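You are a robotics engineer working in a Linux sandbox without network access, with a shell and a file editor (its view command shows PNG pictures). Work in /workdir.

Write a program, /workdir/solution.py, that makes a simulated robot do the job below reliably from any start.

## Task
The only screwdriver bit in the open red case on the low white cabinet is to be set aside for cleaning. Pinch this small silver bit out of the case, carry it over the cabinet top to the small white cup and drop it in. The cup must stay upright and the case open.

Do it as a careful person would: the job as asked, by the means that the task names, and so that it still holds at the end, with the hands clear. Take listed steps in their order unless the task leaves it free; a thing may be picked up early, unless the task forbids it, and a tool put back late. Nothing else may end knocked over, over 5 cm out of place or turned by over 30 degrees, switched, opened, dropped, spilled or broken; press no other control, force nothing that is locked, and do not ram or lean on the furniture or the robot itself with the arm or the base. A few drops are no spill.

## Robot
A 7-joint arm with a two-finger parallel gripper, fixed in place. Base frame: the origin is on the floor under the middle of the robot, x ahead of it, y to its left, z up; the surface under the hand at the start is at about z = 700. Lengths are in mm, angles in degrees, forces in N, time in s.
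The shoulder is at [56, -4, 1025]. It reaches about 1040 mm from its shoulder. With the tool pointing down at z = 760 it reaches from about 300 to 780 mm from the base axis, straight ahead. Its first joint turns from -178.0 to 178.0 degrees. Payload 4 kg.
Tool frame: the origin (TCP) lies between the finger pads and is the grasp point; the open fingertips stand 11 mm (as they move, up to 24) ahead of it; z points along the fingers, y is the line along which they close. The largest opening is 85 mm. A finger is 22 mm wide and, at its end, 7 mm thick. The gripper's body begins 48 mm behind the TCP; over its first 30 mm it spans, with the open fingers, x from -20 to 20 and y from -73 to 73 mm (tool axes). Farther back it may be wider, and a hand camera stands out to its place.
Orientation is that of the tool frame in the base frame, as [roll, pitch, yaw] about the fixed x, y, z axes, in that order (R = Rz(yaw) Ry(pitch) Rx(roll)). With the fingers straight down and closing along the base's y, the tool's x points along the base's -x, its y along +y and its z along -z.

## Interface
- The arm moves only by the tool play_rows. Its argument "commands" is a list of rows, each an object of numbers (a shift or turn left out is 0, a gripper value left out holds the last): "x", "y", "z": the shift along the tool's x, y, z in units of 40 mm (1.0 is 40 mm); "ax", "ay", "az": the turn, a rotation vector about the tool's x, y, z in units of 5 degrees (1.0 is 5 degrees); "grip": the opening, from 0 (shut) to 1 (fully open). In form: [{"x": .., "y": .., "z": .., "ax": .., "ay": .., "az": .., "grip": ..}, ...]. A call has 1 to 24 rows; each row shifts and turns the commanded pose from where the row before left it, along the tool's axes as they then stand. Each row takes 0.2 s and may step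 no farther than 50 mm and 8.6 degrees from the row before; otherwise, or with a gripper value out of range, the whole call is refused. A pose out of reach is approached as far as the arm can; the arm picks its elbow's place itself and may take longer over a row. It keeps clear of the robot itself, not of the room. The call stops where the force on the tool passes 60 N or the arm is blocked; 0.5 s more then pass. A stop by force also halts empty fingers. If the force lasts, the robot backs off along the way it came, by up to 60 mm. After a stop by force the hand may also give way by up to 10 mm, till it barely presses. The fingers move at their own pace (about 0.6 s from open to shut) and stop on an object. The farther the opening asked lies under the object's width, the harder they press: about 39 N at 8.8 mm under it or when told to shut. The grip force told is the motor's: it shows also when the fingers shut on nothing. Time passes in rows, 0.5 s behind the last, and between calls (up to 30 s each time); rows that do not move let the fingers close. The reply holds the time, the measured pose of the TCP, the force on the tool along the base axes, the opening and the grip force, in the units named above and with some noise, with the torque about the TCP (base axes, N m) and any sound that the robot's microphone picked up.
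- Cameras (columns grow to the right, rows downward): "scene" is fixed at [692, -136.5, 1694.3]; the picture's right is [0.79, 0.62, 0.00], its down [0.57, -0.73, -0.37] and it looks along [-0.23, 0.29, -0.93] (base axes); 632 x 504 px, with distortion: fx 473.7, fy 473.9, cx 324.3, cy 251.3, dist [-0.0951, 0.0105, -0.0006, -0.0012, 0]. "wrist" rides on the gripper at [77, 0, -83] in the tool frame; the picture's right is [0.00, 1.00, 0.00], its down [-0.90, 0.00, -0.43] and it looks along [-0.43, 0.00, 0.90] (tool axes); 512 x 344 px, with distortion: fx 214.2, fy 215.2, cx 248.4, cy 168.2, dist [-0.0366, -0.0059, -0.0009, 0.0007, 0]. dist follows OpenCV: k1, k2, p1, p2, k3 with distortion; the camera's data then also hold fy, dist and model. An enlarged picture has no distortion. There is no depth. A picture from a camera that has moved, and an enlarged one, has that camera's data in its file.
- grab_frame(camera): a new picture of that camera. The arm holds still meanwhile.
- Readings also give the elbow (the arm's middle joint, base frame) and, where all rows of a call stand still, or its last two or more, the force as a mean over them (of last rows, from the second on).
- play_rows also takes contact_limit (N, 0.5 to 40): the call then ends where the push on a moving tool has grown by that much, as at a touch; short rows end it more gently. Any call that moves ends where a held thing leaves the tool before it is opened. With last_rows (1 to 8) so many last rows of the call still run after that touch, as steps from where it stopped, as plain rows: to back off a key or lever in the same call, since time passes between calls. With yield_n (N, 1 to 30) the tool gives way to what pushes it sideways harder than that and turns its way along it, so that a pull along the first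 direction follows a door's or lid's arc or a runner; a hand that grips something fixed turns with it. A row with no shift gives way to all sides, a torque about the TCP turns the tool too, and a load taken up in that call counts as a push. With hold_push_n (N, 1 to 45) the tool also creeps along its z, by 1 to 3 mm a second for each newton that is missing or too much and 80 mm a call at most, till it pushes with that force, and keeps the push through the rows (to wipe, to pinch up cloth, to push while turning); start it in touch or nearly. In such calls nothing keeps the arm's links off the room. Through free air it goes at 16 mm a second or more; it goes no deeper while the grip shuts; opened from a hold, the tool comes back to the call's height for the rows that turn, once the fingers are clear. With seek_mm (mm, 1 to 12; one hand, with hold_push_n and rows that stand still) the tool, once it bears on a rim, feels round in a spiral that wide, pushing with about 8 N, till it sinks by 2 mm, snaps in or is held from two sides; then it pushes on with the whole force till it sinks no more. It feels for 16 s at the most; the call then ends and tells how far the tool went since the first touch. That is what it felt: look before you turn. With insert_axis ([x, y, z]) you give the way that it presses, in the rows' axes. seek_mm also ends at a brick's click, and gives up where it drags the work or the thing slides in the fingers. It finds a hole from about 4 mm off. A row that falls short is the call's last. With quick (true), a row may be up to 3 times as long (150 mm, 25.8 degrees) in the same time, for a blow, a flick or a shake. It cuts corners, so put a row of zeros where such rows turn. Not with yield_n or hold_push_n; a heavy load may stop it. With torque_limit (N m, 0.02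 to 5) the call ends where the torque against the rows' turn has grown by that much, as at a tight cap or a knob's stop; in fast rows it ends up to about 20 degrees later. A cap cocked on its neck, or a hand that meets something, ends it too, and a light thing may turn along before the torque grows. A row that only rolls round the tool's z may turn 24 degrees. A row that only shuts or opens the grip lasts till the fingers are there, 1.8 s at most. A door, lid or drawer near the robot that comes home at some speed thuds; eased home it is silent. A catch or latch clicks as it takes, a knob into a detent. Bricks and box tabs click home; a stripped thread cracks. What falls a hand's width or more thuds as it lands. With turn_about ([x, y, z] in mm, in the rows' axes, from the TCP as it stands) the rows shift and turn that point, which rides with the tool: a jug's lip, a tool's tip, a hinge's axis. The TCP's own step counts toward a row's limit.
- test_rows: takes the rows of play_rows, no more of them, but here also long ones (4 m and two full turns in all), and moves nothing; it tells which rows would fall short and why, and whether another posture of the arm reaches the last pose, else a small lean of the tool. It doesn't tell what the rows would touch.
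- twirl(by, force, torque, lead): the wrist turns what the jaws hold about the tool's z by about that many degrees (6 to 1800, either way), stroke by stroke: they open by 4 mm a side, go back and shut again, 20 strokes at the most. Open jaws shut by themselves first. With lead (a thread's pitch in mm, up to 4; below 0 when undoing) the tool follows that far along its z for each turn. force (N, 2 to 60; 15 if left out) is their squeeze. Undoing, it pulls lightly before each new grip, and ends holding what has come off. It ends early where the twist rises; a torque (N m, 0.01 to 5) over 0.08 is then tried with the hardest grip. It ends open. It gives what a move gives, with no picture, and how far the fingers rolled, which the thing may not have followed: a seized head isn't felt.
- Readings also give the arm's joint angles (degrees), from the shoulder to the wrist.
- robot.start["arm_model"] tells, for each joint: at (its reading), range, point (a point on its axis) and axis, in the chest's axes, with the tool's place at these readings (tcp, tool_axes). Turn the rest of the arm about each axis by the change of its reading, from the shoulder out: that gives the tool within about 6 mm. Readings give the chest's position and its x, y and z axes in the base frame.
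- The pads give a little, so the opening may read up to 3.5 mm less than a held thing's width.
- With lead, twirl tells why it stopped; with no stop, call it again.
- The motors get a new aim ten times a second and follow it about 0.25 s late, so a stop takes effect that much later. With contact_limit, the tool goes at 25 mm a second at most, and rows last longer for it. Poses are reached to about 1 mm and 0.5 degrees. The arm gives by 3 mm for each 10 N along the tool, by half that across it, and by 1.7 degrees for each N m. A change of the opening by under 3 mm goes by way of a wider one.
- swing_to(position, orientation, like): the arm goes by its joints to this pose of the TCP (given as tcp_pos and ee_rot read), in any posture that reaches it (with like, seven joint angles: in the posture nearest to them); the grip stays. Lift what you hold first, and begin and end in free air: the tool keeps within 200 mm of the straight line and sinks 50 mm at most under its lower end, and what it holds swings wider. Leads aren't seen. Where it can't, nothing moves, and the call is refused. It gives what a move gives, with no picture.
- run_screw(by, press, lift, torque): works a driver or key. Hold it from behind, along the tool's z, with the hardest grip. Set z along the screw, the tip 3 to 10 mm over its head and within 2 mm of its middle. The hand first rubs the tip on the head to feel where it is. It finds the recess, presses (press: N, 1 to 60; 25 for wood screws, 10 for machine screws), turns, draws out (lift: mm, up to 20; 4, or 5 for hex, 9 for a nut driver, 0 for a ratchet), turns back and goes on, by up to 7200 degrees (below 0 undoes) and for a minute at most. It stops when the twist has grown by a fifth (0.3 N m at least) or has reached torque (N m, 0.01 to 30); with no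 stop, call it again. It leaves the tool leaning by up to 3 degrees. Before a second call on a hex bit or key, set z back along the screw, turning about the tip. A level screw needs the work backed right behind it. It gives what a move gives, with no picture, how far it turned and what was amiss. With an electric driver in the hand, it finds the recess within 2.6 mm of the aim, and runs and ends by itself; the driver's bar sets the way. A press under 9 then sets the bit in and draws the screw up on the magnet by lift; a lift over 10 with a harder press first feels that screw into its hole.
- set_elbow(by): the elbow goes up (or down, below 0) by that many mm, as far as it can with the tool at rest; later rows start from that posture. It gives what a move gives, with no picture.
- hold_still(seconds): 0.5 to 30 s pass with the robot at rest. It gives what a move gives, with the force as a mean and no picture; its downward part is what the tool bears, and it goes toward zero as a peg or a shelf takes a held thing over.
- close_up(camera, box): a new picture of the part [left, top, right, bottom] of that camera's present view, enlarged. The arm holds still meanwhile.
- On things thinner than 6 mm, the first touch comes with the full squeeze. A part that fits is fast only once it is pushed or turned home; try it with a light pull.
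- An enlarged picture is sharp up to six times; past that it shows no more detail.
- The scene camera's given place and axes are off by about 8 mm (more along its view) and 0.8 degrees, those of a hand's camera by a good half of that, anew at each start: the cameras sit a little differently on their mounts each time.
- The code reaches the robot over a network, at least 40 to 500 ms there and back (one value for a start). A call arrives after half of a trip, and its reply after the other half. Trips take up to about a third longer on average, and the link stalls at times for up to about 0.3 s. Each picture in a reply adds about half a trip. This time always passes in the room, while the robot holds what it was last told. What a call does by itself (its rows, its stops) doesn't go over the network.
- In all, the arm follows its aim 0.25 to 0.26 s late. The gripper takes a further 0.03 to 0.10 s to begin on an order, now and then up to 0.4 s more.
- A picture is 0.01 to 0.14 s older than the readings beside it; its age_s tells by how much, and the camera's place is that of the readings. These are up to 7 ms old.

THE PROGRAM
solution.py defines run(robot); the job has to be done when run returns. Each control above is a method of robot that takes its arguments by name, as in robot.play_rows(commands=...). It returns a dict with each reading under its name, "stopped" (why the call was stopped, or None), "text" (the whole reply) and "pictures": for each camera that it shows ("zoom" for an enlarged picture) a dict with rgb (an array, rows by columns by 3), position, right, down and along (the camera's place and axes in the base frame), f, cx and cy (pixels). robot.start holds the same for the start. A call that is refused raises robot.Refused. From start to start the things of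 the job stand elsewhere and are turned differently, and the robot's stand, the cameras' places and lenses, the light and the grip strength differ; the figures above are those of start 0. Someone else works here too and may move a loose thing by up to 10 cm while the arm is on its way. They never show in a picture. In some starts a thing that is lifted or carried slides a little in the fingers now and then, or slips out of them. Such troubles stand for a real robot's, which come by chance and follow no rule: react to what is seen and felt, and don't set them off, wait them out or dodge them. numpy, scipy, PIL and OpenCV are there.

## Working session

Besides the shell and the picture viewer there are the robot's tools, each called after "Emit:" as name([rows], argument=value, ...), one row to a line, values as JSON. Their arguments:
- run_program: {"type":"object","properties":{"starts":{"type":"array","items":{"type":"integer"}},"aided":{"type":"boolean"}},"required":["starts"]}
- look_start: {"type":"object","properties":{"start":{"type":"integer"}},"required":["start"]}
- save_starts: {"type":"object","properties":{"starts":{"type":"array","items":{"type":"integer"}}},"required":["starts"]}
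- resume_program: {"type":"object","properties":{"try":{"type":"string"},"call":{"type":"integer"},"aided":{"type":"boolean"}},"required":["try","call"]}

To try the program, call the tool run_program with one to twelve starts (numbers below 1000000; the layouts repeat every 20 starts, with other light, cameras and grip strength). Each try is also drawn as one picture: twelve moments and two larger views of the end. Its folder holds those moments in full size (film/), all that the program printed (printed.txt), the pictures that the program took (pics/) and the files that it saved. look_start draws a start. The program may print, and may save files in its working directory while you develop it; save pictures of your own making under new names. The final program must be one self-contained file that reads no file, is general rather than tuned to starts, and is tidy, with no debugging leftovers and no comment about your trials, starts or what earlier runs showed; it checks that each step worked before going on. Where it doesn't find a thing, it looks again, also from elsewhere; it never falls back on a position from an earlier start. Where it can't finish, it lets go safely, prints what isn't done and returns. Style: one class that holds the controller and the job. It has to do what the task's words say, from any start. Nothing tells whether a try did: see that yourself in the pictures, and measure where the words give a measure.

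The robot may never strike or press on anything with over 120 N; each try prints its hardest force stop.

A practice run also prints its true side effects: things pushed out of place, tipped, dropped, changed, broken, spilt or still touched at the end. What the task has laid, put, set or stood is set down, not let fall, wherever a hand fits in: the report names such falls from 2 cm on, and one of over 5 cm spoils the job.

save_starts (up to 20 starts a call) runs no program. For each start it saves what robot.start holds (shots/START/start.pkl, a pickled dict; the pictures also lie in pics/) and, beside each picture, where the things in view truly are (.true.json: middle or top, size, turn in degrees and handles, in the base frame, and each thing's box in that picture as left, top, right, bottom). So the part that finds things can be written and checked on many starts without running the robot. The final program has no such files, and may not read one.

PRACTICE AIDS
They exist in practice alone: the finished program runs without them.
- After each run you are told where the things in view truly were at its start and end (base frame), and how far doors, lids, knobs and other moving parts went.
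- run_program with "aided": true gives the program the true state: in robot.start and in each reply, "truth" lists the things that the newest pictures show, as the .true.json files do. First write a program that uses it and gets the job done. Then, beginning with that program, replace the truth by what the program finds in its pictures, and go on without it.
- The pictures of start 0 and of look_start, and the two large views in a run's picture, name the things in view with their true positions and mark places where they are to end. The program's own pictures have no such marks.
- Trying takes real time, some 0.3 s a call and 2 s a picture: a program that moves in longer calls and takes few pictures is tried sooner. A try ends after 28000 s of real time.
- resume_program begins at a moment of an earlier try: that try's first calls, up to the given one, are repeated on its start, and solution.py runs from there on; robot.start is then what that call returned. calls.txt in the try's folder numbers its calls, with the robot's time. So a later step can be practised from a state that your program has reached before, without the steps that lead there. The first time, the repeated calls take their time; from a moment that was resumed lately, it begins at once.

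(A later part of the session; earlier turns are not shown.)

View /workdir/v/a.png

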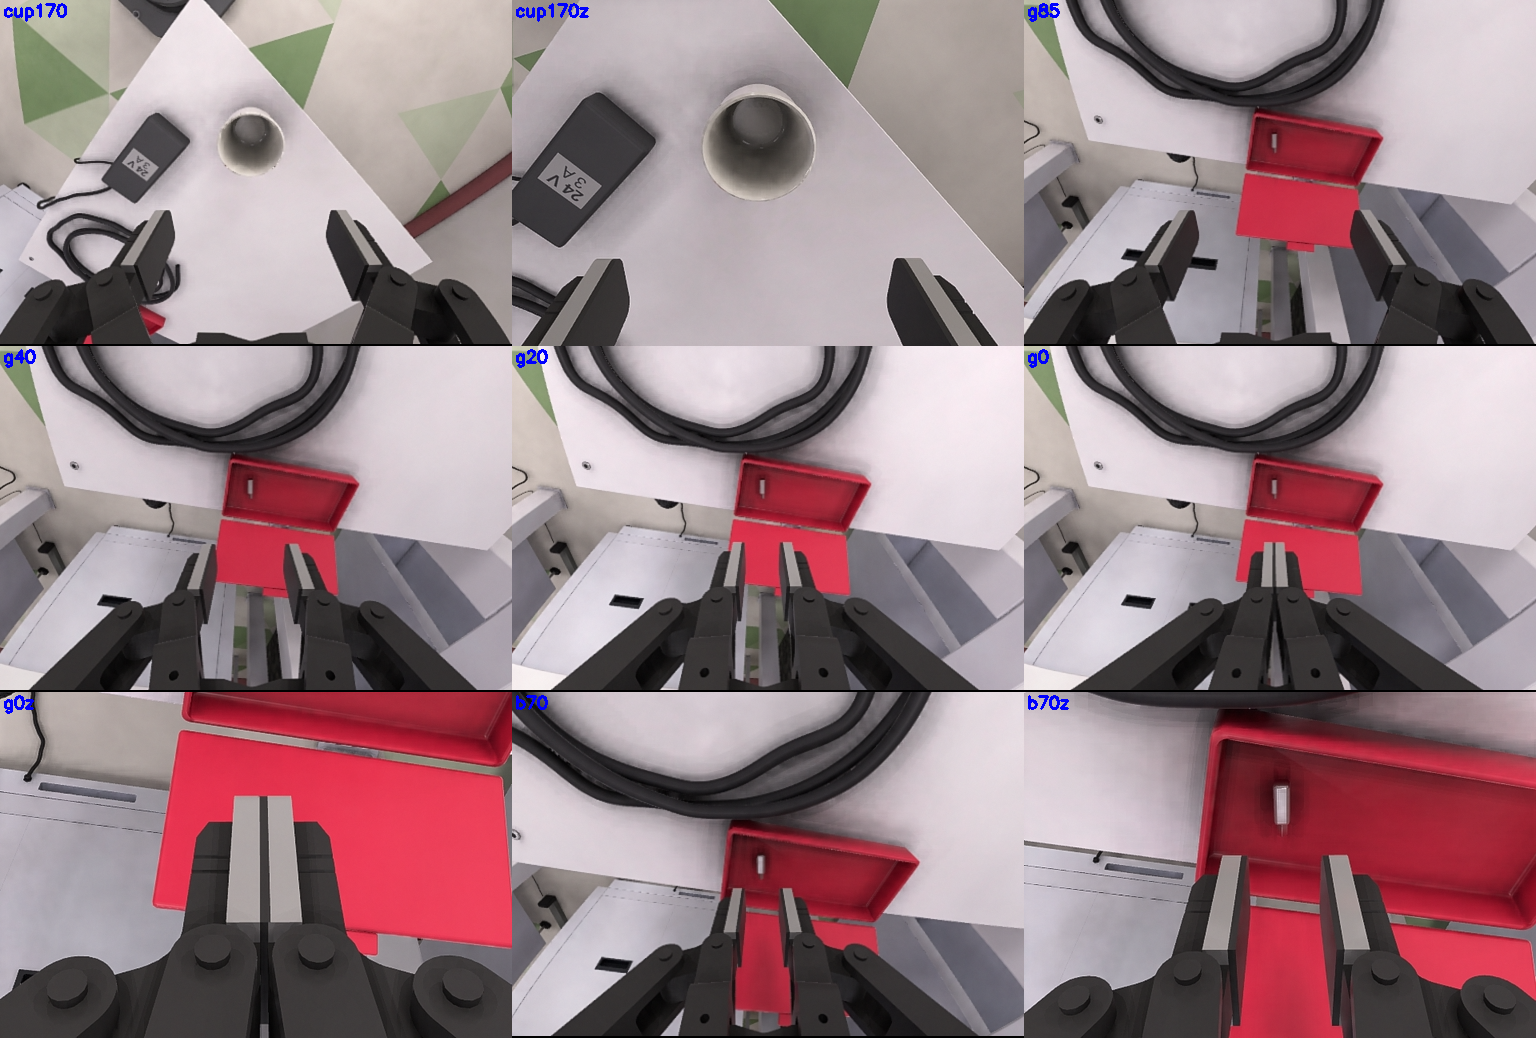

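View /workdir/v/b.png

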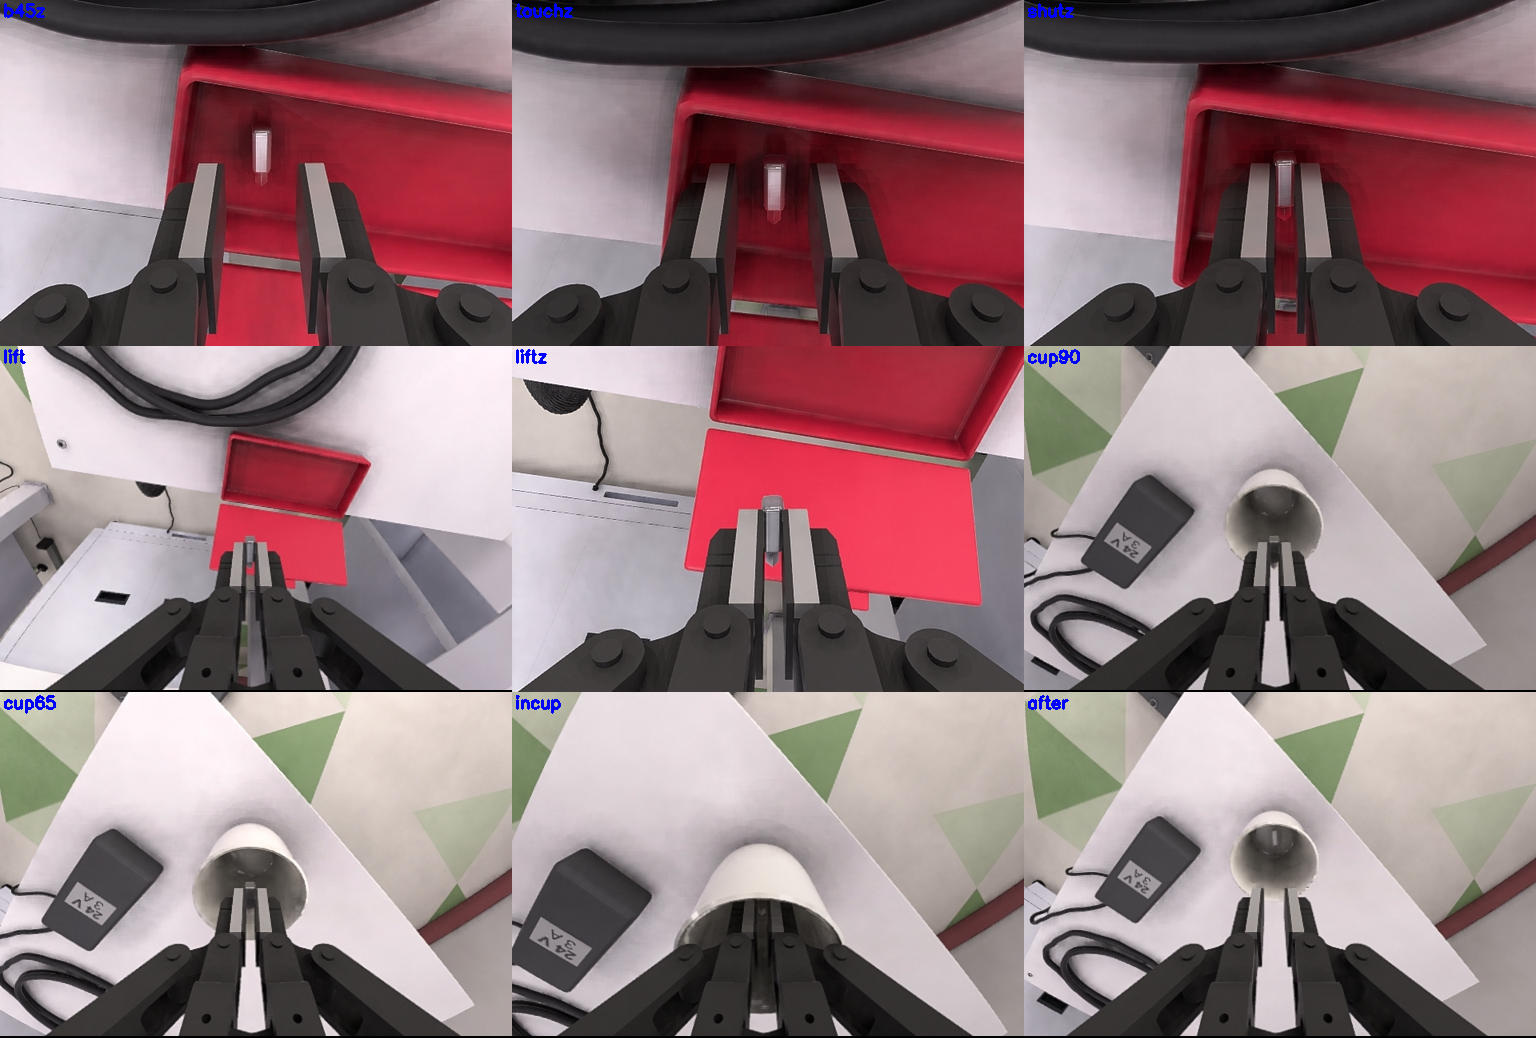

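```bash
cd /workdir; cp solution.py explore1.py; cat > solution.py <<'E'
import numpy as np, pickle, cv2
from scipy.spatial.transform import Rotation as Rot

def frame(yaw, lean=0.0):
    return (Rot.from_euler('z', yaw, degrees=True)*Rot.from_euler('y', lean, degrees=True)*Rot.from_euler('x',180,degrees=True)).as_matrix()
SH=np.array([60,0,1025.])
def az(p): return np.degrees(np.arctan2(p[1],p[0]-60))
def lean_for(p,yaw):
    for l in range(0,40):
        if np.linalg.norm(p-310*frame(yaw,l)[:,2]-SH)<712: return l
    return 40

class C:
    def __init__(s, r):
        s.r=r; s.last=r.start; s.log=[]; s.T={}; s.upd(r.start,'start')
    def upd(s,o,tag):
        for t in o.get('truth',[]):
            n=t['name']
            if n in s.T and n!='driver bit' and np.linalg.norm(np.array(t['centre'])-s.T[n]['centre'])>1.5: print('MOVED',tag,n,s.T[n]['centre'],t['centre'],t.get('yaw'))
            if n=='driver bit' and n in s.T and (t['centre']!=s.T[n]['centre']) and s.last['grasp_force']<10: print('BIT',tag,t['centre'],t['yaw'],t['tilt'])
            s.T[n]=t
    def pose(s):
        return np.array(s.last['tcp_pos'],float), Rot.from_euler('xyz', s.last['ee_rot'], degrees=True).as_matrix()
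    def rows(s,p,R,grip=None,step=40):
        p0,R0=s.pose()
        rv=Rot.from_matrix(R0.T@R).as_rotvec()
        n=int(max(1,np.ceil(np.linalg.norm(p-p0)/step),np.ceil(np.degrees(np.linalg.norm(rv))/7)))
        out=[]
        for i in range(n):
            Ri=R0@Rot.from_rotvec(rv*i/n).as_matrix()
            d=Ri.T@(p-p0)/n/40; a=np.degrees(rv)/n/5
            row=dict(x=d[0],y=d[1],z=d[2],ax=a[0],ay=a[1],az=a[2])
            if grip is not None: row['grip']=grip/85
            out.append({k:float(v) for k,v in row.items()})
        return out
    def rep(s,tag,p,R):
        q,Q=s.pose()
        s.upd(s.last,tag)
        print(tag,p.round(0),'err',(q-p).round(1),round(np.degrees(Rot.from_matrix(Q.T@R).magnitude()),1),s.last['stopped'],s.last['grip_width'],s.last['grasp_force'],np.round(s.last['joint angles']).astype(int),s.last['clock'],[k+str(s.last[k]) for k in s.last if 'sound' in k or 'hear' in k])
    def move(s,tag,p,R,grip=None,step=40,**kw):
        p=np.array(p,float)
        rows=s.rows(p,R,grip,step)
        for i in range(0,len(rows),24):
            s.last=s.r.play_rows(commands=rows[i:i+24],**kw)
            if s.last['stopped']: break
        s.rep(tag,p,R)
    def snap(s,name,cam='wrist',box=None):
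        o=s.r.grab_frame(camera=cam) if box is None else s.r.close_up(camera=cam,box=box)
        s.upd(o,name)
        s.log.append((name,o, s.last['tcp_pos'], s.last['ee_rot'], s.last['grip_width'],dict(s.T)))
        return o
    def at(s,n): return np.array(s.T[n]['centre'],float)

def run(robot):
    c=C(robot)
    try: job(c,robot)
    finally: pickle.dump(c.log,open('log.pkl','wb'))

def job(c,robot):
    c.snap('g85',box=[110,150,390,338])
    bit=c.at('driver bit') if 'driver bit' in c.T else np.array([760,-30,707.])
    p=bit+[0,20,190]; a=az(p); R=frame(a+150,lean_for(p,a+150))
    c.last=robot.swing_to(position=p.tolist(),orientation=Rot.from_matrix(R).as_euler('xyz',degrees=True).tolist(),like=[a,50,0,45,0,80,150])
    c.rep('swing',p,R)
    c.snap('case'); c.snap('scene','scene')
    bit=c.at('driver bit'); yaw=(c.T['driver bit']['yaw']+90-90)%180
    yaw=(c.T['driver bit']['yaw']+90)%180
    if yaw<60: yaw+=180
    R=frame(yaw,lean_for(bit+[0,0,60],yaw)); print('lean',lean_for(bit+[0,0,60],yaw))
    c.move('b90',bit-R[:,2]*90,R,grip=20)
    c.snap('b90',box=[148,100,348,290])
    bit=c.at('driver bit')
    c.move('b48',bit-R[:,2]*48,R)
    c.snap('b48',box=[168,140,328,280])
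    bit=c.at('driver bit')
    c.move('touch',bit-R[:,2]*14,R,step=4,contact_limit=3)
    p,Q=c.pose()
    c.last=robot.play_rows(commands=[{'grip':0}]); c.rep('shut',p,Q)
    c.move('lift',p+[0,0,50],R,step=15)
    c.snap('lift',box=[168,140,328,280]); print(c.at('driver bit')-c.pose()[0])
    cup=c.at('small white cup')
    v=cup-p; v[2]=0; 
    mid=p+v*0.4; mid[2]=830
    a=az(mid); c.move('mid',mid,frame(a+150,lean_for(mid,a+150)),step=30)
    c.snap('mid'); print(c.at('driver bit')-c.pose()[0])
    for k,h in enumerate([120,85]):
        cup=c.at('small white cup'); p=cup+[0,0,h]; a=az(p); R=frame(a+150,lean_for(p,a+150))
        c.move(f'cup{h}',p,R,step=30)
        c.snap(f'cup{h}'); print(c.at('driver bit')-c.pose()[0])
    if c.last['grip_width']<2:
        print('LOST',c.T['driver bit']); c.snap('lostscene','scene'); print(c.T['driver bit']); return
    cup=c.at('small white cup'); rim=cup+[0,0,39]
    c.move('in',rim+R[:,2]*6,R,step=4,contact_limit=2)
    c.last=robot.play_rows(commands=[{'grip':14/85}]); print(c.last['text'][-200:] if 'sound' in c.last['text'] else '')
    c.move('out',rim-R[:,2]*70,R)
    p=rim+[0,0,60]-R[:,0]*55
    R=frame(a+150,lean_for(p,a+150))
    c.move('check',p,R)
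    c.snap('check',box=[128,0,368,200])
E
```

```text
(no output)
```

Emit:
run_program(starts=[1,2,3,4,5,6,7,8,9,10,11,12], aided=true)

```text
start 1: the program ran to its end; ended at 40 s after 23 calls; force stops 0; side effects: none; picture: runs/003_start1/film.png
truly, at the start (base frame, mm): driver bit middle [809.0, -37.0, 707.0], turned -124.0 degrees; small white cup middle [642.0, 204.0, 739.0], turned 109.0 degrees
truly, at the end (base frame, mm): driver bit middle [642.0, 205.0, 711.0], turned -105.0 degrees; small white cup middle [642.0, 204.0, 739.0], turned 109.0 degrees; coiled cable middle [677.0, 6.0, 708.0]; bit case middle [840.0, -6.0, 710.0], turned -135.0 degrees; power brick middle [453.0, 117.0, 715.0], turned -135.0 degrees; bit case lid middle [880.0, -46.0, 752.0], turned to 120.0 degrees (shut 0.0, open 120.0); thin lead middle [514.0, -56.0, 582.0]; drive cable middle [577.0, -117.0, 608.0]
truly, parts that move: bit case lid turns from 0 (shut) to 120 (open) degrees: 120 at the start, 120 to 120 on the way, 120 at the end
swing [809. -17. 897.] err [ 0.1  0.4 -0.4] 0.2 None 84.9 0.2 [ -1  64 -11  29  18  77 143] 15.2 []
lean 9
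b90 [797. -29. 796.] err [-2.5  0.5 -1.7] 0.2 None 19.8 0.1 [ -3  69 -11  36  17  69 141] 17.4 []
b48 [803. -33. 754.] err [1.3 0.2 1.4] 0.1 None 19.8 0.1 [ -3  73 -11  33  17  67 141] 18.9 []
BIT touch [810.0, -37.0, 707.0] -124.0 0
touch [807. -36. 721.] err [2.1 0.2 8.7] 0.1 stopped in row 9: the force on the tool changed by as much as was asked; the commanded pose now lies on the row's line, as far along as the tool got 19.8 0.5 [ -3  76 -11  31  17  66 142] 21.7 []
shut [809. -36. 730.] err [-1.  -1.1  0.2] 0.0 None 6.1 34.9 [ -3  76 -11  31  17  66 142] 22.9 []
lift [809. -36. 780.] err [-2.   2.4 -1.3] 0.2 None 6.1 34.4 [ -3  73 -11  30  17  70 142] 24.4 []
[  1.7  -0.8 -22.2]
mid [742.  60. 830.] err [ 1.1 -1.2  0.4] 0.6 None 6.1 34.7 [  1  65 -15  38  15  78 144] 26.5 []
[ -1.5   1.  -22.4]
cup120 [642. 204. 859.] err [0.4 0.2 1.3] 0.2 None 6.1 35.0 [ 11  53 -20  61  17  69 140] 28.9 []
[ -1.4  -0.2 -22.3]
cup85 [642. 204. 824.] err [-0.5  0.4 -0.2] 0.2 None 6.1 35.1 [ 10  55 -19  64  17  64 140] 30.4 []
[ -1.5   0.6 -21.8]
in [642. 204. 772.] err [-0.4  0.2 -0.7] 0.4 None 6.1 34.6 [ 11  59 -19  65  19  59 139] 34.1 []

BIT out [642.0, 205.0, 711.0] -105.0 0
out [642. 204. 848.] err [ 2.  -1.3 -0.3] 0.1 None 14.3 0.0 [ 11  54 -19  62  16  67 141] 37.3 []
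check [696. 194. 838.] err [-0.5  0.8  0.3] 0.2 None 14.3 0.0 [ 11  61 -18  46  17  75 145] 39.2 []

start 2: the program ran to its end; ended at 36 s after 23 calls; force stops 0; side effects: none; picture: runs/003_start2/film.png
truly, at the start (base frame, mm): driver bit middle [739.0, -37.0, 707.0], turned -124.0 degrees; small white cup middle [575.0, 236.0, 739.0], turned 160.0 degrees
truly, at the end (base frame, mm): driver bit middle [574.0, 236.0, 711.0], turned -95.0 degrees; small white cup middle [575.0, 236.0, 739.0], turned 160.0 degrees; coiled cable middle [606.0, 6.0, 708.0]; bit case middle [769.0, -6.0, 710.0], turned -135.0 degrees; bit case lid middle [808.0, -45.0, 752.0], turned to 120.0 degrees (shut 0.0, open 120.0); drive cable middle [507.0, -117.0, 608.0]
truly, parts that move: bit case lid turns from 0 (shut) to 120 (open) degrees: 120 at the start, 120 to 120 on the way, 120 at the end
swing [739. -17. 897.] err [-0.1 -0.2 -0.3] 0.3 None 85.1 0.0 [ -4  61 -10  34   8  86 147] 15.1 []
lean 0
b90 [739. -37. 797.] err [0.5 2.  1.9] 0.3 None 20.6 0.1 [ -6  65  -9  42   9  73 146] 16.9 []
b48 [739. -37. 755.] err [-1.6 -0.9 -2. ] 0.3 None 20.6 0.1 [ -6  68  -8  46   7  67 146] 18.2 []
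touch [739. -37. 721.] err [1.  0.  7.1] 0.2 stopped in row 9: the force on the tool changed by as much as was asked; the commanded pose now lies on the row's line, as far along as the tool got 20.6 0.7 [ -6  70  -8  45   8  65 146] 20.9 []
shut [740. -37. 728.] err [ 0.2 -0.1  0.3] 0.1 None 5.9 32.9 [ -6  70  -8  45   8  65 146] 21.9 []
lift [740. -37. 778.] err [ 0.1 -0.2 -1. ] 0.5 None 5.9 32.1 [ -6  67  -8  42   8  71 146] 23.4 []
[ -1.1   0.2 -22.1]
mid [674.  72. 830.] err [-1.6 -0.1  2.3] 0.4 None 5.9 32.5 [  2  54 -11  62  10  65 144] 25.2 []
[ -1.4   0.9 -23.3]
cup120 [575. 236. 859.] err [ 2.6  0.5 -2.2] 0.5 None 5.9 32.5 [ 16  46 -15  75  13  60 141] 27.5 []
[ -1.6   0.5 -22.8]
cup85 [575. 236. 824.] err [-0.6 -0.1  0.5] 0.3 None 5.9 32.8 [ 16  48 -15  78  14  56 140] 28.7 []
[ -1.4   0.1 -23.5]
in [575. 236. 772.] err [ 0.7 -0.4 -2.7] 0.4 None 5.9 32.0 [ 17  53 -14  79  14  50 141] 32.4 []

BIT out [574.0, 236.0, 711.0] -95.0 0
out [575. 236. 848.] err [ 1.1 -0.7 -0.2] 0.2 None 14.0 0.0 [ 16  46 -15  76  13  60 141] 34.4 []
check [630. 231. 838.] err [-1.9 -0.1  0.4] 0.3 None 14.0 0.1 [ 15  53 -15  63  13  65 144] 35.5 []

start 3: the program ran to its end; ended at 28 s after 23 calls; force stops 0; side effects: none; picture: runs/003_start3/film.png
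truly, at the start (base frame, mm): driver bit middle [739.0, -37.0, 707.0], turned -124.0 degrees; small white cup middle [558.0, 271.0, 739.0], turned -33.0 degrees; power brick middle [382.0, 117.0, 715.0], turned -135.0 degrees
truly, at the end (base frame, mm): driver bit middle [558.0, 273.0, 711.0], turned -91.0 degrees; small white cup middle [558.0, 271.0, 739.0], turned -33.0 degrees; coiled cable middle [606.0, 6.0, 708.0]; power brick middle [382.0, 117.0, 715.0], turned -135.0 degrees; bit case middle [769.0, -6.0, 710.0], turned -135.0 degrees; bit case lid middle [809.0, -46.0, 752.0], turned to 120.0 degrees (shut 0.0, open 120.0); thin lead middle [443.0, -56.0, 582.0]
truly, parts that move: bit case lid turns from 0 (shut) to 120 (open) degrees: 120 at the start, 120 to 120 on the way, 120 at the end
swing [739. -17. 897.] err [ 0.4 -0.2 -0.2] 0.3 None 85.2 0.1 [ -3  61  -7  34   6  86 148] 3.6 []
lean 0
b90 [739. -37. 797.] err [-0.7  0.8  0.8] 0.3 None 20.0 0.2 [ -5  65  -7  43   6  72 146] 5.8 []
b48 [739. -37. 755.] err [ 0.6  0.4 -0.6] 0.2 None 20.0 0.1 [ -5  68  -7  44   7  68 146] 7.3 []
touch [739. -37. 721.] err [ 0.  -0.5  6.8] 0.2 stopped in row 9: the force on the tool changed by as much as was asked; the commanded pose now lies on the row's line, as far along as the tool got 20.0 0.1 [ -6  70  -7  45   7  65 146] 10.3 []
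shut [739. -38. 728.] err [-0.8  0.5  0.4] 0.5 None 6.2 39.8 [ -6  70  -7  45   7  65 146] 11.5 []
lift [739. -38. 778.] err [ 0.6 -1.5  0.6] 0.2 None 6.2 39.7 [ -6  67  -7  43   7  71 147] 13.2 []
[ -0.6   0.  -20.4]
mid [667.  86. 830.] err [-1.6  0.7 -1. ] 0.3 None 6.2 39.5 [  3  53 -11  65  10  63 144] 15.8 []
[  0.    0.4 -21. ]
cup120 [558. 271. 859.] err [1.  0.9 0.2] 0.3 None 6.2 39.3 [ 20  46 -16  75  13  61 140] 18.7 []
[  0.    0.1 -21.2]
cup85 [558. 271. 824.] err [-0.3 -1.2 -0.5] 0.2 None 6.2 39.3 [ 20  48 -16  77  14  56 140] 20.3 []
[ -0.7   1.2 -21.5]
in [558. 271. 772.] err [ 1.7  0.9 -1.2] 0.2 None 6.2 40.0 [ 21  53 -14  79  14  50 140] 24.0 []

BIT out [558.0, 273.0, 711.0] -91.0 0
out [558. 271. 848.] err [-2.9  0.1  1. ] 0.4 None 13.9 0.1 [ 20  46 -16  76  13  59 140] 26.6 []
check [613. 270. 838.] err [ 1.8  0.4 -0.9] 0.4 None 13.9 0.0 [ 20  54 -14  62  12  66 146] 27.8 []

start 4: the program ran to its end; ended at 27 s after 23 calls; force stops 0; side effects: none; picture: runs/003_start4/film.png
truly, at the start (base frame, mm): driver bit middle [739.0, -37.0, 707.0], turned -124.0 degrees; small white cup middle [517.0, 472.0, 739.0], turned 109.0 degrees; power brick middle [382.0, 117.0, 715.0], turned -135.0 degrees
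truly, at the end (base frame, mm): driver bit middle [516.0, 473.0, 711.0], turned -74.0 degrees; small white cup middle [517.0, 472.0, 739.0], turned 109.0 degrees; power brick middle [382.0, 117.0, 715.0], turned -135.0 degrees
truly, parts that move: bit case lid turns from 0 (shut) to 120 (open) degrees: 120 at the start, 120 to 120 on the way, 120 at the end
swing [739. -17. 897.] err [0.  0.8 0. ] 0.4 None 85.3 0.1 [ -3  61  -7  34   6  86 148] 3.6 []
lean 0
b90 [739. -37. 797.] err [ 2.9 -0.1  1. ] 0.2 None 20.4 0.1 [ -5  66  -7  42   6  73 146] 5.3 []
b48 [739. -37. 755.] err [-2.6 -0.5 -1.4] 0.2 None 20.4 0.1 [ -6  68  -7  46   7  67 146] 6.6 []
touch [739. -37. 721.] err [-0.7  0.8  6.9] 0.2 stopped in row 9: the force on the tool changed by as much as was asked; the commanded pose now lies on the row's line, as far along as the tool got 20.4 0.1 [ -5  70  -7  45   7  65 146] 9.4 []
shut [738. -36. 728.] err [ 0.3 -1.9  0.5] 0.1 None 5.9 21.6 [ -6  70  -7  45   7  65 146] 11.2 []
lift [738. -36. 778.] err [ 0.8  0.1 -0.8] 0.4 None 5.9 21.1 [ -6  66  -8  44   8  70 146] 12.7 []
[ -0.1   0.1 -22.1]
mid [650. 167. 830.] err [1.6 1.1 0.8] 0.2 None 5.9 21.0 [ 11  53 -11  64  10  64 144] 15.2 []
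[  0.6  -0.2 -21.8]
cup120 [517. 472. 859.] err [-0.6 -1.8 -1.6] 0.3 None 5.9 21.0 [ 40  58 -17  48  15  75 143] 18.5 []
[ -0.4   0.8 -21.4]
cup85 [517. 472. 824.] err [-0.3  0.4  1. ] 0.2 None 5.9 20.5 [ 40  60 -17  50  16  71 143] 19.9 []
[  0.3   0.6 -21. ]
in [517. 472. 772.] err [-0.6  1.  -0.1] 0.2 None 5.9 20.7 [ 40  64 -17  52  16  65 142] 23.6 []

BIT out [516.0, 473.0, 711.0] -74.0 0
out [517. 472. 848.] err [ 0.3 -2.2 -1.6] 0.4 None 14.2 0.0 [ 39  59 -18  49  16  74 142] 25.7 []
check [570. 487. 838.] err [1.2 1.8 0.4] 0.2 None 14.2 0.2 [ 40  69 -17  28  17  83 148] 27.0 []

start 5: the program ran to its end; ended at 32 s after 23 calls; force stops 0; side effects: none; picture: runs/003_start5/film.png
truly, at the start (base frame, mm): driver bit middle [774.0, -72.0, 707.0], turned -124.0 degrees; small white cup middle [460.0, 164.0, 739.0], turned 48.0 degrees; power brick middle [418.0, 81.0, 715.0], turned -135.0 degrees
truly, at the end (base frame, mm): driver bit middle [457.0, 166.0, 711.0], turned -98.0 degrees; small white cup middle [460.0, 164.0, 739.0], turned 48.0 degrees; power brick middle [418.0, 81.0, 715.0], turned -135.0 degrees; coiled cable middle [642.0, -30.0, 708.0]; thin lead middle [479.0, -91.0, 582.0]; bit case middle [804.0, -43.0, 710.0], turned -135.0 degrees; drive cable middle [542.0, -152.0, 608.0]; bit case lid middle [843.0, -83.0, 752.0], turned to 120.0 degrees (shut 0.0, open 120.0)
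truly, parts that move: bit case lid turns from 0 (shut) to 120 (open) degrees: 120 at the start, 120 to 120 on the way, 120 at the end
swing [774. -52. 897.] err [ 0.2 -0.3 -0.3] 0.3 None 85.5 0.0 [ -3  63  -1  29   4  83 148] 4.2 []
lean 2
b90 [771. -70. 797.] err [ 1.   1.2 -0.5] 0.4 None 20.4 0.1 [ -6  70  -3  31   4  77 150] 6.9 []
b48 [773. -71. 755.] err [-0.  -0.4 -0.5] 0.3 None 20.4 0.0 [ -6  74  -3  31   4  74 150] 8.7 []
BIT touch [774.0, -73.0, 707.0] -124.0 0
touch [774. -72. 721.] err [-0.6 -1.2  7.3] 0.2 stopped in row 9: the force on the tool changed by as much as was asked; the commanded pose now lies on the row's line, as far along as the tool got 20.4 0.1 [ -6  76  -3  31   4  72 150] 12.1 []
shut [773. -73. 728.] err [0.  0.2 0.2] 0.0 None 5.7 42.8 [ -6  76  -3  31   4  71 150] 13.5 []
lift [773. -73. 778.] err [-0.2  0.  -0.2] 0.2 None 5.7 42.3 [ -6  72  -3  31   4  75 150] 15.3 []
[  1.2  -1.1 -22.1]
mid [648.  22. 830.] err [-2.7  0.7  1.2] 0.5 None 5.7 42.2 [ -1  49  -7  73   6  58 146] 17.9 []
[  0.9  -0.6 -21.2]
cup120 [460. 164. 859.] err [ 2.7 -2.1  1.1] 0.4 None 5.7 42.4 [ 13  31 -13 104   9  47 142] 20.9 []
[  0.3   0.1 -21.1]
cup85 [460. 164. 824.] err [-0.1  0.3 -0.9] 0.2 None 5.7 42.5 [ 14  34 -11 107  10  40 141] 22.7 []
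[  1.1  -0.3 -21.1]
in [460. 164. 772.] err [-0.3  1.5 -0.7] 0.2 None 5.7 42.4 [ 16  40 -10 109  12  32 139] 26.7 []

BIT out [457.0, 166.0, 711.0] -98.0 0
out [460. 164. 848.] err [0.5 1.6 0.3] 0.6 None 14.0 0.1 [ 14  32 -12 106   9  44 142] 29.3 []
check [515. 157. 838.] err [ 0.1 -0.8  0.4] 0.3 None 14.0 0.1 [ 11  38 -12  96  10  48 145] 31.3 []

start 6: the program ran to its end; ended at 42 s after 23 calls; force stops 0; side effects: none; picture: runs/003_start6/film.png
truly, at the start (base frame, mm): driver bit middle [739.0, -37.0, 707.0], turned -124.0 degrees; small white cup middle [588.0, 262.0, 739.0], turned -124.0 degrees; power brick middle [382.0, 117.0, 715.0], turned -135.0 degrees; coiled cable middle [606.0, 6.0, 708.0]
truly, at the end (base frame, mm): driver bit middle [589.0, 264.0, 711.0], turned -94.0 degrees; small white cup middle [588.0, 262.0, 739.0], turned -124.0 degrees; coiled cable middle [606.0, 6.0, 708.0]; bit case middle [771.0, -7.0, 710.0], turned -135.0 degrees; power brick middle [382.0, 117.0, 715.0], turned -135.0 degrees; bit case lid middle [810.0, -46.0, 752.0], turned to 120.0 degrees (shut 0.0, open 120.0)
truly, parts that move: bit case lid turns from 0 (shut) to 120 (open) degrees: 120 at the start, 120 to 120 on the way, 120 at the end
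swing [739. -17. 897.] err [0.  0.2 0. ] 0.2 None 85.4 0.1 [ -3  61  -7  34   6  86 148] 15.8 []
lean 0
b90 [739. -37. 797.] err [-0.6  0.2  1. ] 0.3 None 20.5 0.1 [ -5  65  -7  43   6  72 147] 18.4 []
b48 [739. -37. 755.] err [-1.4  1.2 -0.3] 0.4 None 20.5 0.0 [ -5  68  -7  45   7  67 146] 20.3 []
BIT touch [741.0, -37.0, 707.0] -124.0 0
MOVED touch bit case [768.0, -7.0, 710.0] [770.0, -7.0, 710.0] -135.0
MOVED touch bit case lid [807.0, -46.0, 752.0] [810.0, -47.0, 752.0] None
touch [739. -37. 721.] err [ 1.5 -1.   7. ] 0.1 stopped in row 9: the force on the tool changed by as much as was asked; the commanded pose now lies on the row's line, as far along as the tool got 20.3 0.0 [ -6  70  -7  44   7  66 146] 23.6 []
shut [740. -38. 728.] err [0.  0.  0.2] 0.0 None 5.9 41.4 [ -6  70  -7  44   7  66 146] 24.8 []
lift [740. -38. 778.] err [ 0.4 -0.3  1.3] 0.1 None 5.9 41.4 [ -6  67  -7  43   7  71 146] 26.6 []
[  0.1   0.3 -22.3]
mid [680.  82. 830.] err [ 0.  -0.6 -2.5] 0.3 None 5.9 42.0 [  3  55 -11  61  10  65 144] 29.2 []
[ -0.5   0.6 -21.5]
cup120 [588. 262. 859.] err [-2.3 -0.5  1.6] 0.4 None 5.9 41.3 [ 19  48 -15  70  12  64 142] 31.9 []
[  0.3   0.5 -20.6]
cup85 [588. 262. 824.] err [ 0.5 -1.8 -0.7] 0.1 None 5.9 40.8 [ 19  51 -15  71  13  59 141] 33.7 []
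[ -0.5  -0.2 -21.3]
in [588. 262. 772.] err [1.3 2.3 0.2] 0.1 None 5.9 40.9 [ 20  55 -13  73  13  54 141] 37.7 []

BIT out [589.0, 264.0, 711.0] -94.0 0
out [588. 262. 848.] err [-2.7 -0.7  0.9] 0.1 None 14.0 0.0 [ 19  49 -15  71  13  62 142] 40.4 []
check [643. 259. 838.] err [ 1.5 -0.8 -0.9] 0.1 None 14.0 0.1 [ 18  57 -15  56  13  69 146] 41.6 []

start 7: the program ran to its end; ended at 24 s after 23 calls; force stops 0; side effects: none; picture: runs/003_start7/film.png
truly, at the start (base frame, mm): driver bit middle [774.0, -1.0, 707.0], turned -124.0 degrees; small white cup middle [531.0, 374.0, 739.0], turned 40.0 degrees; power brick middle [417.0, 152.0, 715.0], turned -135.0 degrees
truly, at the end (base frame, mm): driver bit middle [529.0, 365.0, 711.0], turned -127.0 degrees; small white cup middle [531.0, 374.0, 739.0], turned 40.0 degrees; power brick middle [417.0, 152.0, 715.0], turned -135.0 degrees; coiled cable middle [642.0, 41.0, 708.0]; bit case middle [804.0, 28.0, 710.0], turned -135.0 degrees
truly, parts that move: bit case lid turns from 0 (shut) to 120 (open) degrees: 120 at the start, 120 to 120 on the way, 120 at the end
swing [774.  19. 897.] err [ 0.3 -0.2 -0.1] 0.1 None 85.5 0.0 [  0  63 -13  30  15  83 145] 3.8 []
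lean 1
b90 [773.  -0. 797.] err [-0.3 -0.1  0.2] 0.3 None 19.4 0.0 [ -2  72 -13  28  13  80 142] 5.4 []
b48 [773.  -1. 755.] err [0.2 0.2 1.2] 0.5 None 19.4 0.2 [ -3  74 -13  31  13  75 142] 6.5 []
BIT touch [775.0, -1.0, 707.0] -124.0 0
touch [774.  -1. 721.] err [ 0.6 -0.   7.3] 0.2 stopped in row 9: the force on the tool changed by as much as was asked; the commanded pose now lies on the row's line, as far along as the tool got 19.4 0.0 [ -3  77 -12  30  13  74 142] 9.0 []
shut [774.  -1. 728.] err [0.  0.  0.2] 0.0 None 6.1 21.9 [ -3  77 -12  30  13  74 142] 10.2 []
lift [774.  -1. 778.] err [ 0.1 -0.1 -0.2] 0.1 None 6.1 21.8 [ -2  74 -13  28  13  78 142] 11.6 []
[  0.5   0.  -22.1]
mid [677. 149. 830.] err [-1.1  0.1  0.1] 0.2 None 6.1 22.2 [  6  57 -18  58  16  68 141] 13.7 []
[  0.1   0.8 -22.1]
cup120 [531. 374. 859.] err [ 0.   0.2 -1. ] 0.3 None 6.1 22.2 [ 28  51 -22  66  19  66 138] 16.2 []
[  0.    0.8 -22. ]
cup85 [531. 374. 824.] err [-0.5 -0.3  0.6] 0.3 None 6.1 21.8 [ 28  53 -22  68  20  62 137] 17.3 []
[  0.5   0.3 -21.6]
in [531. 374. 772.] err [-0.7  0.2  0. ] 0.4 None 6.1 21.8 [ 28  57 -21  70  21  56 136] 20.8 []

BIT out [529.0, 365.0, 711.0] -127.0 0
out [531. 374. 848.] err [-0.6 -0.7 -0.5] 0.3 None 13.9 0.0 [ 27  52 -23  67  20  65 137] 23.1 []
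check [585. 382. 838.] err [0.2 0.3 0.2] 0.2 None 13.9 0.1 [ 27  59 -23  52  21  72 142] 24.2 []

start 8: the program ran to its end; ended at 41 s after 23 calls; force stops 0; side effects: none; picture: runs/003_start8/film.png
truly, at the start (base frame, mm): driver bit middle [739.0, -37.0, 707.0], turned -124.0 degrees; small white cup middle [533.0, 272.0, 739.0], turned 79.0 degrees
truly, at the end (base frame, mm): driver bit middle [532.0, 272.0, 711.0], turned -90.0 degrees; small white cup middle [533.0, 272.0, 739.0], turned 79.0 degrees; power brick middle [382.0, 117.0, 715.0], turned -135.0 degrees; coiled cable middle [606.0, 6.0, 708.0]; bit case middle [767.0, -8.0, 710.0], turned -135.0 degrees; bit case lid middle [807.0, -47.0, 752.0], turned to 120.0 degrees (shut 0.0, open 120.0); thin lead middle [443.0, -56.0, 582.0]
truly, parts that move: bit case lid turns from 0 (shut) to 120 (open) degrees: 120 at the start, 120 to 120 on the way, 120 at the end
swing [739. -17. 897.] err [-0.1  0.3  0.2] 0.3 None 85.3 0.0 [ -4  61  -9  34   8  86 147] 15.4 []
lean 0
b90 [739. -37. 797.] err [ 0.9  1.8 -0.6] 0.5 None 20.2 0.1 [ -6  65  -9  43   8  72 146] 18.2 []
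b48 [739. -37. 755.] err [-0.1 -0.8 -0.5] 0.2 None 19.8 0.1 [ -6  68  -9  44   9  68 146] 19.7 []
BIT touch [738.0, -37.0, 707.0] -124.0 0
touch [739. -37. 721.] err [-0.2 -1.7  7.1] 0.3 stopped in row 9: the force on the tool changed by as much as was asked; the commanded pose now lies on the row's line, as far along as the tool got 19.8 0.0 [ -6  70  -9  45   9  65 145] 22.7 []
shut [739. -39. 728.] err [0.3 0.  0.3] 0.0 None 6.0 29.6 [ -6  70  -9  45   9  65 145] 24.6 []
lift [739. -39. 778.] err [-0.4 -0.6 -1.3] 0.1 None 6.0 29.7 [ -6  67 -10  44   9  70 146] 26.1 []
[ -1.4   0.3 -21.8]
mid [656.  86. 830.] err [-2.   0.1  0.9] 0.4 None 6.0 29.3 [  2  52 -13  68  12  62 142] 28.5 []
[ -1.5   0.3 -21.9]
cup120 [533. 272. 859.] err [ 0.8 -1.5  0.2] 0.1 None 6.0 29.5 [ 19  44 -19  80  15  59 139] 31.1 []
[ -1.8   0.5 -21.2]
cup85 [533. 272. 824.] err [ 0.2  1.7 -0.4] 0.2 None 6.0 29.4 [ 20  46 -18  82  16  54 138] 32.8 []
[ -1.2   0.3 -21.6]
in [533. 272. 772.] err [-0.1 -0.2 -1. ] 0.2 None 6.0 29.1 [ 20  51 -16  84  17  48 137] 36.6 []

BIT out [532.0, 272.0, 711.0] -90.0 0
out [533. 272. 848.] err [0.9 1.2 0.7] 0.2 None 13.5 0.0 [ 19  44 -19  81  16  57 138] 38.9 []
check [588. 272. 838.] err [-0.7 -1.9 -0.1] 0.4 None 13.5 0.1 [ 19  51 -17  69  15  62 143] 40.1 []

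start 9: the program ran to its end; ended at 29 s after 23 calls; force stops 0; side effects: none; picture: runs/003_start9/film.png
truly, at the start (base frame, mm): driver bit middle [739.0, -37.0, 707.0], turned -124.0 degrees; small white cup middle [596.0, 271.0, 739.0], turned 126.0 degrees; power brick middle [382.0, 117.0, 715.0], turned -135.0 degrees; coiled cable middle [606.0, 6.0, 708.0]
truly, at the end (base frame, mm): driver bit middle [595.0, 272.0, 711.0], turned -95.0 degrees; small white cup middle [596.0, 271.0, 739.0], turned 126.0 degrees; coiled cable middle [606.0, 6.0, 708.0]; bit case middle [768.0, -7.0, 710.0], turned -135.0 degrees; power brick middle [382.0, 117.0, 715.0], turned -135.0 degrees; bit case lid middle [808.0, -46.0, 752.0], turned to 120.0 degrees (shut 0.0, open 120.0)
truly, parts that move: bit case lid turns from 0 (shut) to 120 (open) degrees: 120 at the start, 120 to 120 on the way, 120 at the end
swing [739. -17. 897.] err [ 0.5 -0.1  0. ] 0.2 None 85.3 0.1 [ -4  61  -8  34   7  86 148] 3.4 []
lean 0
b90 [739. -37. 797.] err [-2.1 -0.9  1.3] 0.2 None 20.4 0.1 [ -6  65  -8  44   7  72 146] 5.6 []
b48 [739. -37. 755.] err [-0.2  0.   0.1] 0.3 None 19.7 0.0 [ -6  68  -8  44   8  68 146] 7.2 []
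touch [739. -37. 721.] err [2.4 1.6 6.9] 0.2 stopped in row 9: the force on the tool changed by as much as was asked; the commanded pose now lies on the row's line, as far along as the tool got 19.7 0.0 [ -6  71  -8  44   8  66 146] 10.2 []
shut [741. -35. 728.] err [0.1 0.  0.4] 0.0 None 6.0 21.6 [ -5  71  -8  44   8  66 146] 11.6 []
lift [741. -35. 778.] err [-1.7 -0.9 -1.3] 0.2 None 6.0 21.7 [ -6  67  -8  43   8  70 146] 13.2 []
[ -0.7   0.3 -21.6]
mid [683.  87. 830.] err [-0.2 -2.1  5.7] 0.3 None 6.0 21.7 [  2  55 -12  59  10  67 145] 15.5 []
[ -1.    0.9 -21.7]
cup120 [596. 271. 859.] err [ 0.8 -0.6 -4.5] 0.4 None 6.0 21.6 [ 20  50 -15  66  13  65 142] 18.1 []
[ -0.8   0.6 -21.5]
cup85 [596. 271. 824.] err [-0.3  1.9 -0.3] 0.4 None 6.0 21.7 [ 20  52 -15  68  14  61 141] 19.7 []
[ -0.7   0.1 -21.7]
in [596. 271. 772.] err [ 0.5  0.1 -0.7] 0.4 None 6.0 21.4 [ 20  57 -14  70  15  56 140] 23.6 []

BIT out [595.0, 272.0, 711.0] -95.0 0
out [596. 271. 848.] err [1.  0.  0.1] 0.2 None 14.0 0.1 [ 20  51 -15  67  13  64 142] 26.8 []
check [651. 268. 838.] err [ 0.7  0.4 -1.4] 0.4 None 14.0 0.1 [ 19  58 -15  52  13  71 146] 28.1 []

start 10: the program ran to its end; ended at 23 s after 23 calls; force stops 0; side effects: none; picture: runs/003_start10/film.png
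truly, at the start (base frame, mm): driver bit middle [739.0, -37.0, 707.0], turned -124.0 degrees; small white cup middle [525.0, 231.0, 739.0], turned 97.0 degrees; power brick middle [382.0, 117.0, 715.0], turned -135.0 degrees
truly, at the end (base frame, mm): driver bit middle [526.0, 231.0, 711.0], turned -94.0 degrees; small white cup middle [525.0, 231.0, 739.0], turned 97.0 degrees; power brick middle [382.0, 117.0, 715.0], turned -135.0 degrees; coiled cable middle [606.0, 6.0, 708.0]; bit case middle [768.0, -7.0, 710.0], turned -135.0 degrees; bit case lid middle [808.0, -46.0, 752.0], turned to 120.0 degrees (shut 0.0, open 120.0); thin lead middle [443.0, -56.0, 582.0]; drive cable middle [507.0, -117.0, 608.0]
truly, parts that move: bit case lid turns from 0 (shut) to 120 (open) degrees: 120 at the start, 120 to 120 on the way, 120 at the end
swing [739. -17. 897.] err [ 0.1 -0.2  0. ] 0.1 None 85.3 0.0 [ -4  61  -8  33   7  86 148] 3.6 []
lean 0
b90 [739. -37. 797.] err [-1.4 -0.3 -1. ] 0.1 None 19.5 0.0 [ -6  65  -8  44   8  72 146] 5.1 []
b48 [739. -37. 755.] err [1.5 0.9 0.7] 0.1 None 19.5 0.1 [ -6  68  -8  44   8  68 146] 6.2 []
touch [739. -37. 721.] err [-0.1  0.2  7. ] 0.1 stopped in row 9: the force on the tool changed by as much as was asked; the commanded pose now lies on the row's line, as far along as the tool got 19.5 0.0 [ -6  70  -8  45   8  65 146] 8.6 []
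shut [739. -37. 728.] err [0.1 0.  0.1] 0.0 None 5.9 41.3 [ -6  70  -8  45   8  65 146] 9.6 []
lift [739. -37. 778.] err [ 0.3 -0.7  0.1] 0.4 None 5.9 41.3 [ -6  67  -9  44   8  70 146] 11.1 []
[ -0.2   0.5 -20.1]
mid [653.  70. 830.] err [-0.   1.   0.8] 0.2 None 5.9 41.7 [  1  51 -12  69  11  61 143] 13.0 []
[ -0.3  -0.3 -22.8]
cup120 [525. 231. 859.] err [ 0.3 -0.1 -1.3] 0.4 None 5.9 41.3 [ 16  40 -17  86  14  55 139] 15.0 []
[  0.7   0.1 -22.7]
cup85 [525. 231. 824.] err [-0.1  0.2 -0.6] 0.4 None 5.9 41.6 [ 16  44 -17  88  15  51 138] 16.1 []
[ -0.9  -0.2 -23.4]
in [525. 231. 772.] err [0.1 0.4 0.2] 0.3 None 5.9 40.9 [ 18  48 -14  90  16  44 138] 19.3 []

BIT out [526.0, 231.0, 711.0] -94.0 0
out [525. 231. 848.] err [ 0.6  0.6 -0.4] 0.2 None 13.7 0.1 [ 16  41 -17  87  14  54 139] 21.4 []
check [580. 228. 838.] err [ 0.1 -1.   0.5] 0.3 None 13.7 0.0 [ 15  48 -16  76  14  59 143] 22.5 []

start 11: the program ran to its end; ended at 35 s after 23 calls; force stops 0; side effects: none; picture: runs/003_start11/film.png
truly, at the start (base frame, mm): driver bit middle [774.0, -1.0, 707.0], turned -124.0 degrees; small white cup middle [638.0, 287.0, 739.0], turned 42.0 degrees; coiled cable middle [642.0, 41.0, 708.0]; drive cable middle [542.0, -81.0, 608.0]; bit case lid middle [843.0, -11.0, 752.0], turned to 120.0 degrees (shut 0.0, open 120.0); power brick middle [417.0, 152.0, 715.0], turned -135.0 degrees; thin lead middle [479.0, -20.0, 582.0]; bit case middle [803.0, 29.0, 710.0], turned -135.0 degrees
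truly, at the end (base frame, mm): driver bit middle [637.0, 285.0, 711.0], turned -94.0 degrees; small white cup middle [638.0, 287.0, 739.0], turned 42.0 degrees; coiled cable middle [642.0, 41.0, 708.0]; bit case middle [803.0, 27.0, 710.0], turned -135.0 degrees; power brick middle [417.0, 152.0, 715.0], turned -135.0 degrees; bit case lid middle [842.0, -12.0, 752.0], turned to 120.0 degrees (shut 0.0, open 120.0)
truly, parts that move: bit case lid turns from 0 (shut) to 120 (open) degrees: 120 at the start, 120 to 120 on the way, 120 at the end
swing [774.  19. 897.] err [-0.5  0.2  0.5] 0.3 None 85.0 0.1 [  0  63 -13  31  15  82 145] 15.4 []
lean 1
b90 [773.  -0. 797.] err [1.3 2.1 0.9] 0.2 None 19.7 0.1 [ -2  72 -13  27  14  80 142] 17.0 []
b48 [773.  -1. 755.] err [-0.2 -1.  -0.3] 0.2 None 19.7 0.0 [ -3  74 -13  30  14  75 142] 18.2 []
BIT touch [774.0, -2.0, 707.0] -124.0 0
touch [774.  -1. 721.] err [-1.5 -1.6  7.2] 0.2 stopped in row 9: the force on the tool changed by as much as was asked; the commanded pose now lies on the row's line, as far along as the tool got 19.7 0.1 [ -3  76 -13  31  14  73 142] 20.8 []
shut [772.  -2. 728.] err [0.  0.  0.4] 0.0 None 6.1 23.1 [ -3  76 -13  31  14  73 142] 21.8 []
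lift [772.  -2. 778.] err [ 0.   0.5 -1.1] 0.5 None 6.1 22.5 [ -3  73 -14  29  14  78 142] 23.2 []
[  0.7  -1.  -22.1]
mid [719. 113. 830.] err [-1.3 -2.4  0.7] 0.3 None 6.1 22.6 [  4  62 -16  46  15  74 143] 25.0 []
[  1.7   0.1 -20.7]
cup120 [638. 287. 859.] err [ 3.2  2.2 -0.1] 0.4 None 6.1 22.6 [ 19  57 -20  51  18  74 141] 27.1 []
[  0.8  -0.2 -21.9]
cup85 [638. 287. 824.] err [-1.8 -0.3 -0.4] 0.3 None 6.1 22.7 [ 18  59 -20  55  18  68 140] 28.3 []
[  0.8   0.3 -21.6]
in [638. 287. 772.] err [-2.  -1.4 -0.5] 0.3 None 6.1 22.5 [ 18  62 -20  57  19  63 139] 31.7 []

BIT out [637.0, 285.0, 711.0] -94.0 0
out [638. 287. 848.] err [ 2.6 -2.  -0.4] 0.3 None 13.8 0.0 [ 18  58 -21  52  18  73 141] 33.7 []
check [693. 284. 838.] err [ 0.9  0.2 -0.2] 0.3 None 13.8 0.1 [ 19  67 -20  32  19  82 146] 34.7 []

start 12: the program ran to its end; ended at 41 s after 23 calls; force stops 0; side effects: none; picture: runs/003_start12/film.png
truly, at the start (base frame, mm): driver bit middle [774.0, -1.0, 707.0], turned -124.0 degrees; small white cup middle [511.0, 326.0, 739.0], turned -1.0 degrees; coiled cable middle [642.0, 41.0, 708.0]; power brick middle [417.0, 152.0, 715.0], turned -135.0 degrees
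truly, at the end (base frame, mm): driver bit middle [510.0, 325.0, 711.0], turned -67.0 degrees; small white cup middle [511.0, 326.0, 739.0], turned -1.0 degrees; power brick middle [417.0, 152.0, 715.0], turned -135.0 degrees; coiled cable middle [642.0, 41.0, 708.0]; bit case middle [804.0, 30.0, 710.0], turned -135.0 degrees; thin lead middle [479.0, -20.0, 582.0]; bit case lid middle [843.0, -10.0, 752.0], turned to 120.0 degrees (shut 0.0, open 120.0)
truly, parts that move: bit case lid turns from 0 (shut) to 120 (open) degrees: 120 at the start, 120 to 120 on the way, 120 at the end
swing [774.  19. 897.] err [-0.5 -0.3 -0.1] 0.1 None 85.2 0.0 [ -1  63 -15  30  17  83 144] 16.7 []
lean 1
b90 [773.  -0. 797.] err [ 0.  -1.  -1.1] 0.3 None 20.1 0.0 [ -3  72 -15  28  15  80 142] 18.9 []
b48 [773.  -1. 755.] err [ 1.6  1.6 -0.5] 0.1 None 20.1 0.0 [ -3  75 -15  29  15  76 142] 20.4 []
touch [774.  -1. 721.] err [-0.3 -0.6  7.1] 0.1 stopped in row 9: the force on the tool changed by as much as was asked; the commanded pose now lies on the row's line, as far along as the tool got 20.1 0.2 [ -3  77 -15  31  16  73 141] 23.6 []
shut [774.  -2. 728.] err [0.1 0.5 0.6] 0.1 None 5.8 24.7 [ -3  76 -15  31  16  73 141] 24.8 []
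lift [774.  -2. 778.] err [ 1.1 -0.7 -1.1] 0.4 None 5.8 25.2 [ -3  74 -15  28  15  78 142] 26.4 []
[  0.4   0.2 -22. ]
mid [668. 130. 830.] err [-3.9  1.5  0.1] 0.3 None 5.8 24.8 [  4  55 -19  62  18  65 139] 28.7 []
[  0.4   1.  -22.1]
cup120 [511. 326. 859.] err [ 1.  -1.6  0.8] 0.2 None 5.8 24.6 [ 22  46 -26  78  22  61 134] 31.6 []
[  0.   -0.4 -21.8]
cup85 [511. 326. 824.] err [ 0.8  0.8 -1.1] 0.4 None 5.8 24.9 [ 23  49 -24  79  22  56 134] 33.1 []
[  0.2   0.2 -21.9]
in [511. 326. 772.] err [-0.2 -0.8  1.9] 0.2 None 5.8 24.7 [ 23  53 -23  82  24  50 132] 36.8 []

BIT out [510.0, 325.0, 711.0] -67.0 0
out [511. 326. 848.] err [-1.4  0.3  1.4] 0.2 None 14.1 0.1 [ 22  47 -26  78  22  60 134] 39.1 []
check [566. 332. 838.] err [ 0.3  0.8 -1.3] 0.2 None 14.1 0.1 [ 22  54 -25  66  22  66 139] 40.2 []
```

```bash
cd /workdir; python3 - <<'E'
s=open('solution.py').read()
s=s.replace("        print(tag,p.round(0)","        if s.last['stopped'] and tag!='touch' or (s.last['grasp_force']>10 and s.last['grip_width']<5): print(tag,p.round(0)")
s=s.replace("; print(c.at('driver bit')-c.pose()[0])","; d=c.at('driver bit')-c.pose()[0]; (np.linalg.norm(d+[0,0,22])>3.5) and print('OFF',d)")
s=s.replace("            if n=='driver bit' and n in s.T and","            if 0 and n=='driver bit' and n in s.T and")
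s=s.replace(">1.5: print('MOVED'",">4: print('MOVED'").replace("; print('lean',lean_for(bit+[0,0,60],yaw))","")
open('solution.py','w').write(s)
E
cp solution.py explore2.py
```

```text
(no output)
```

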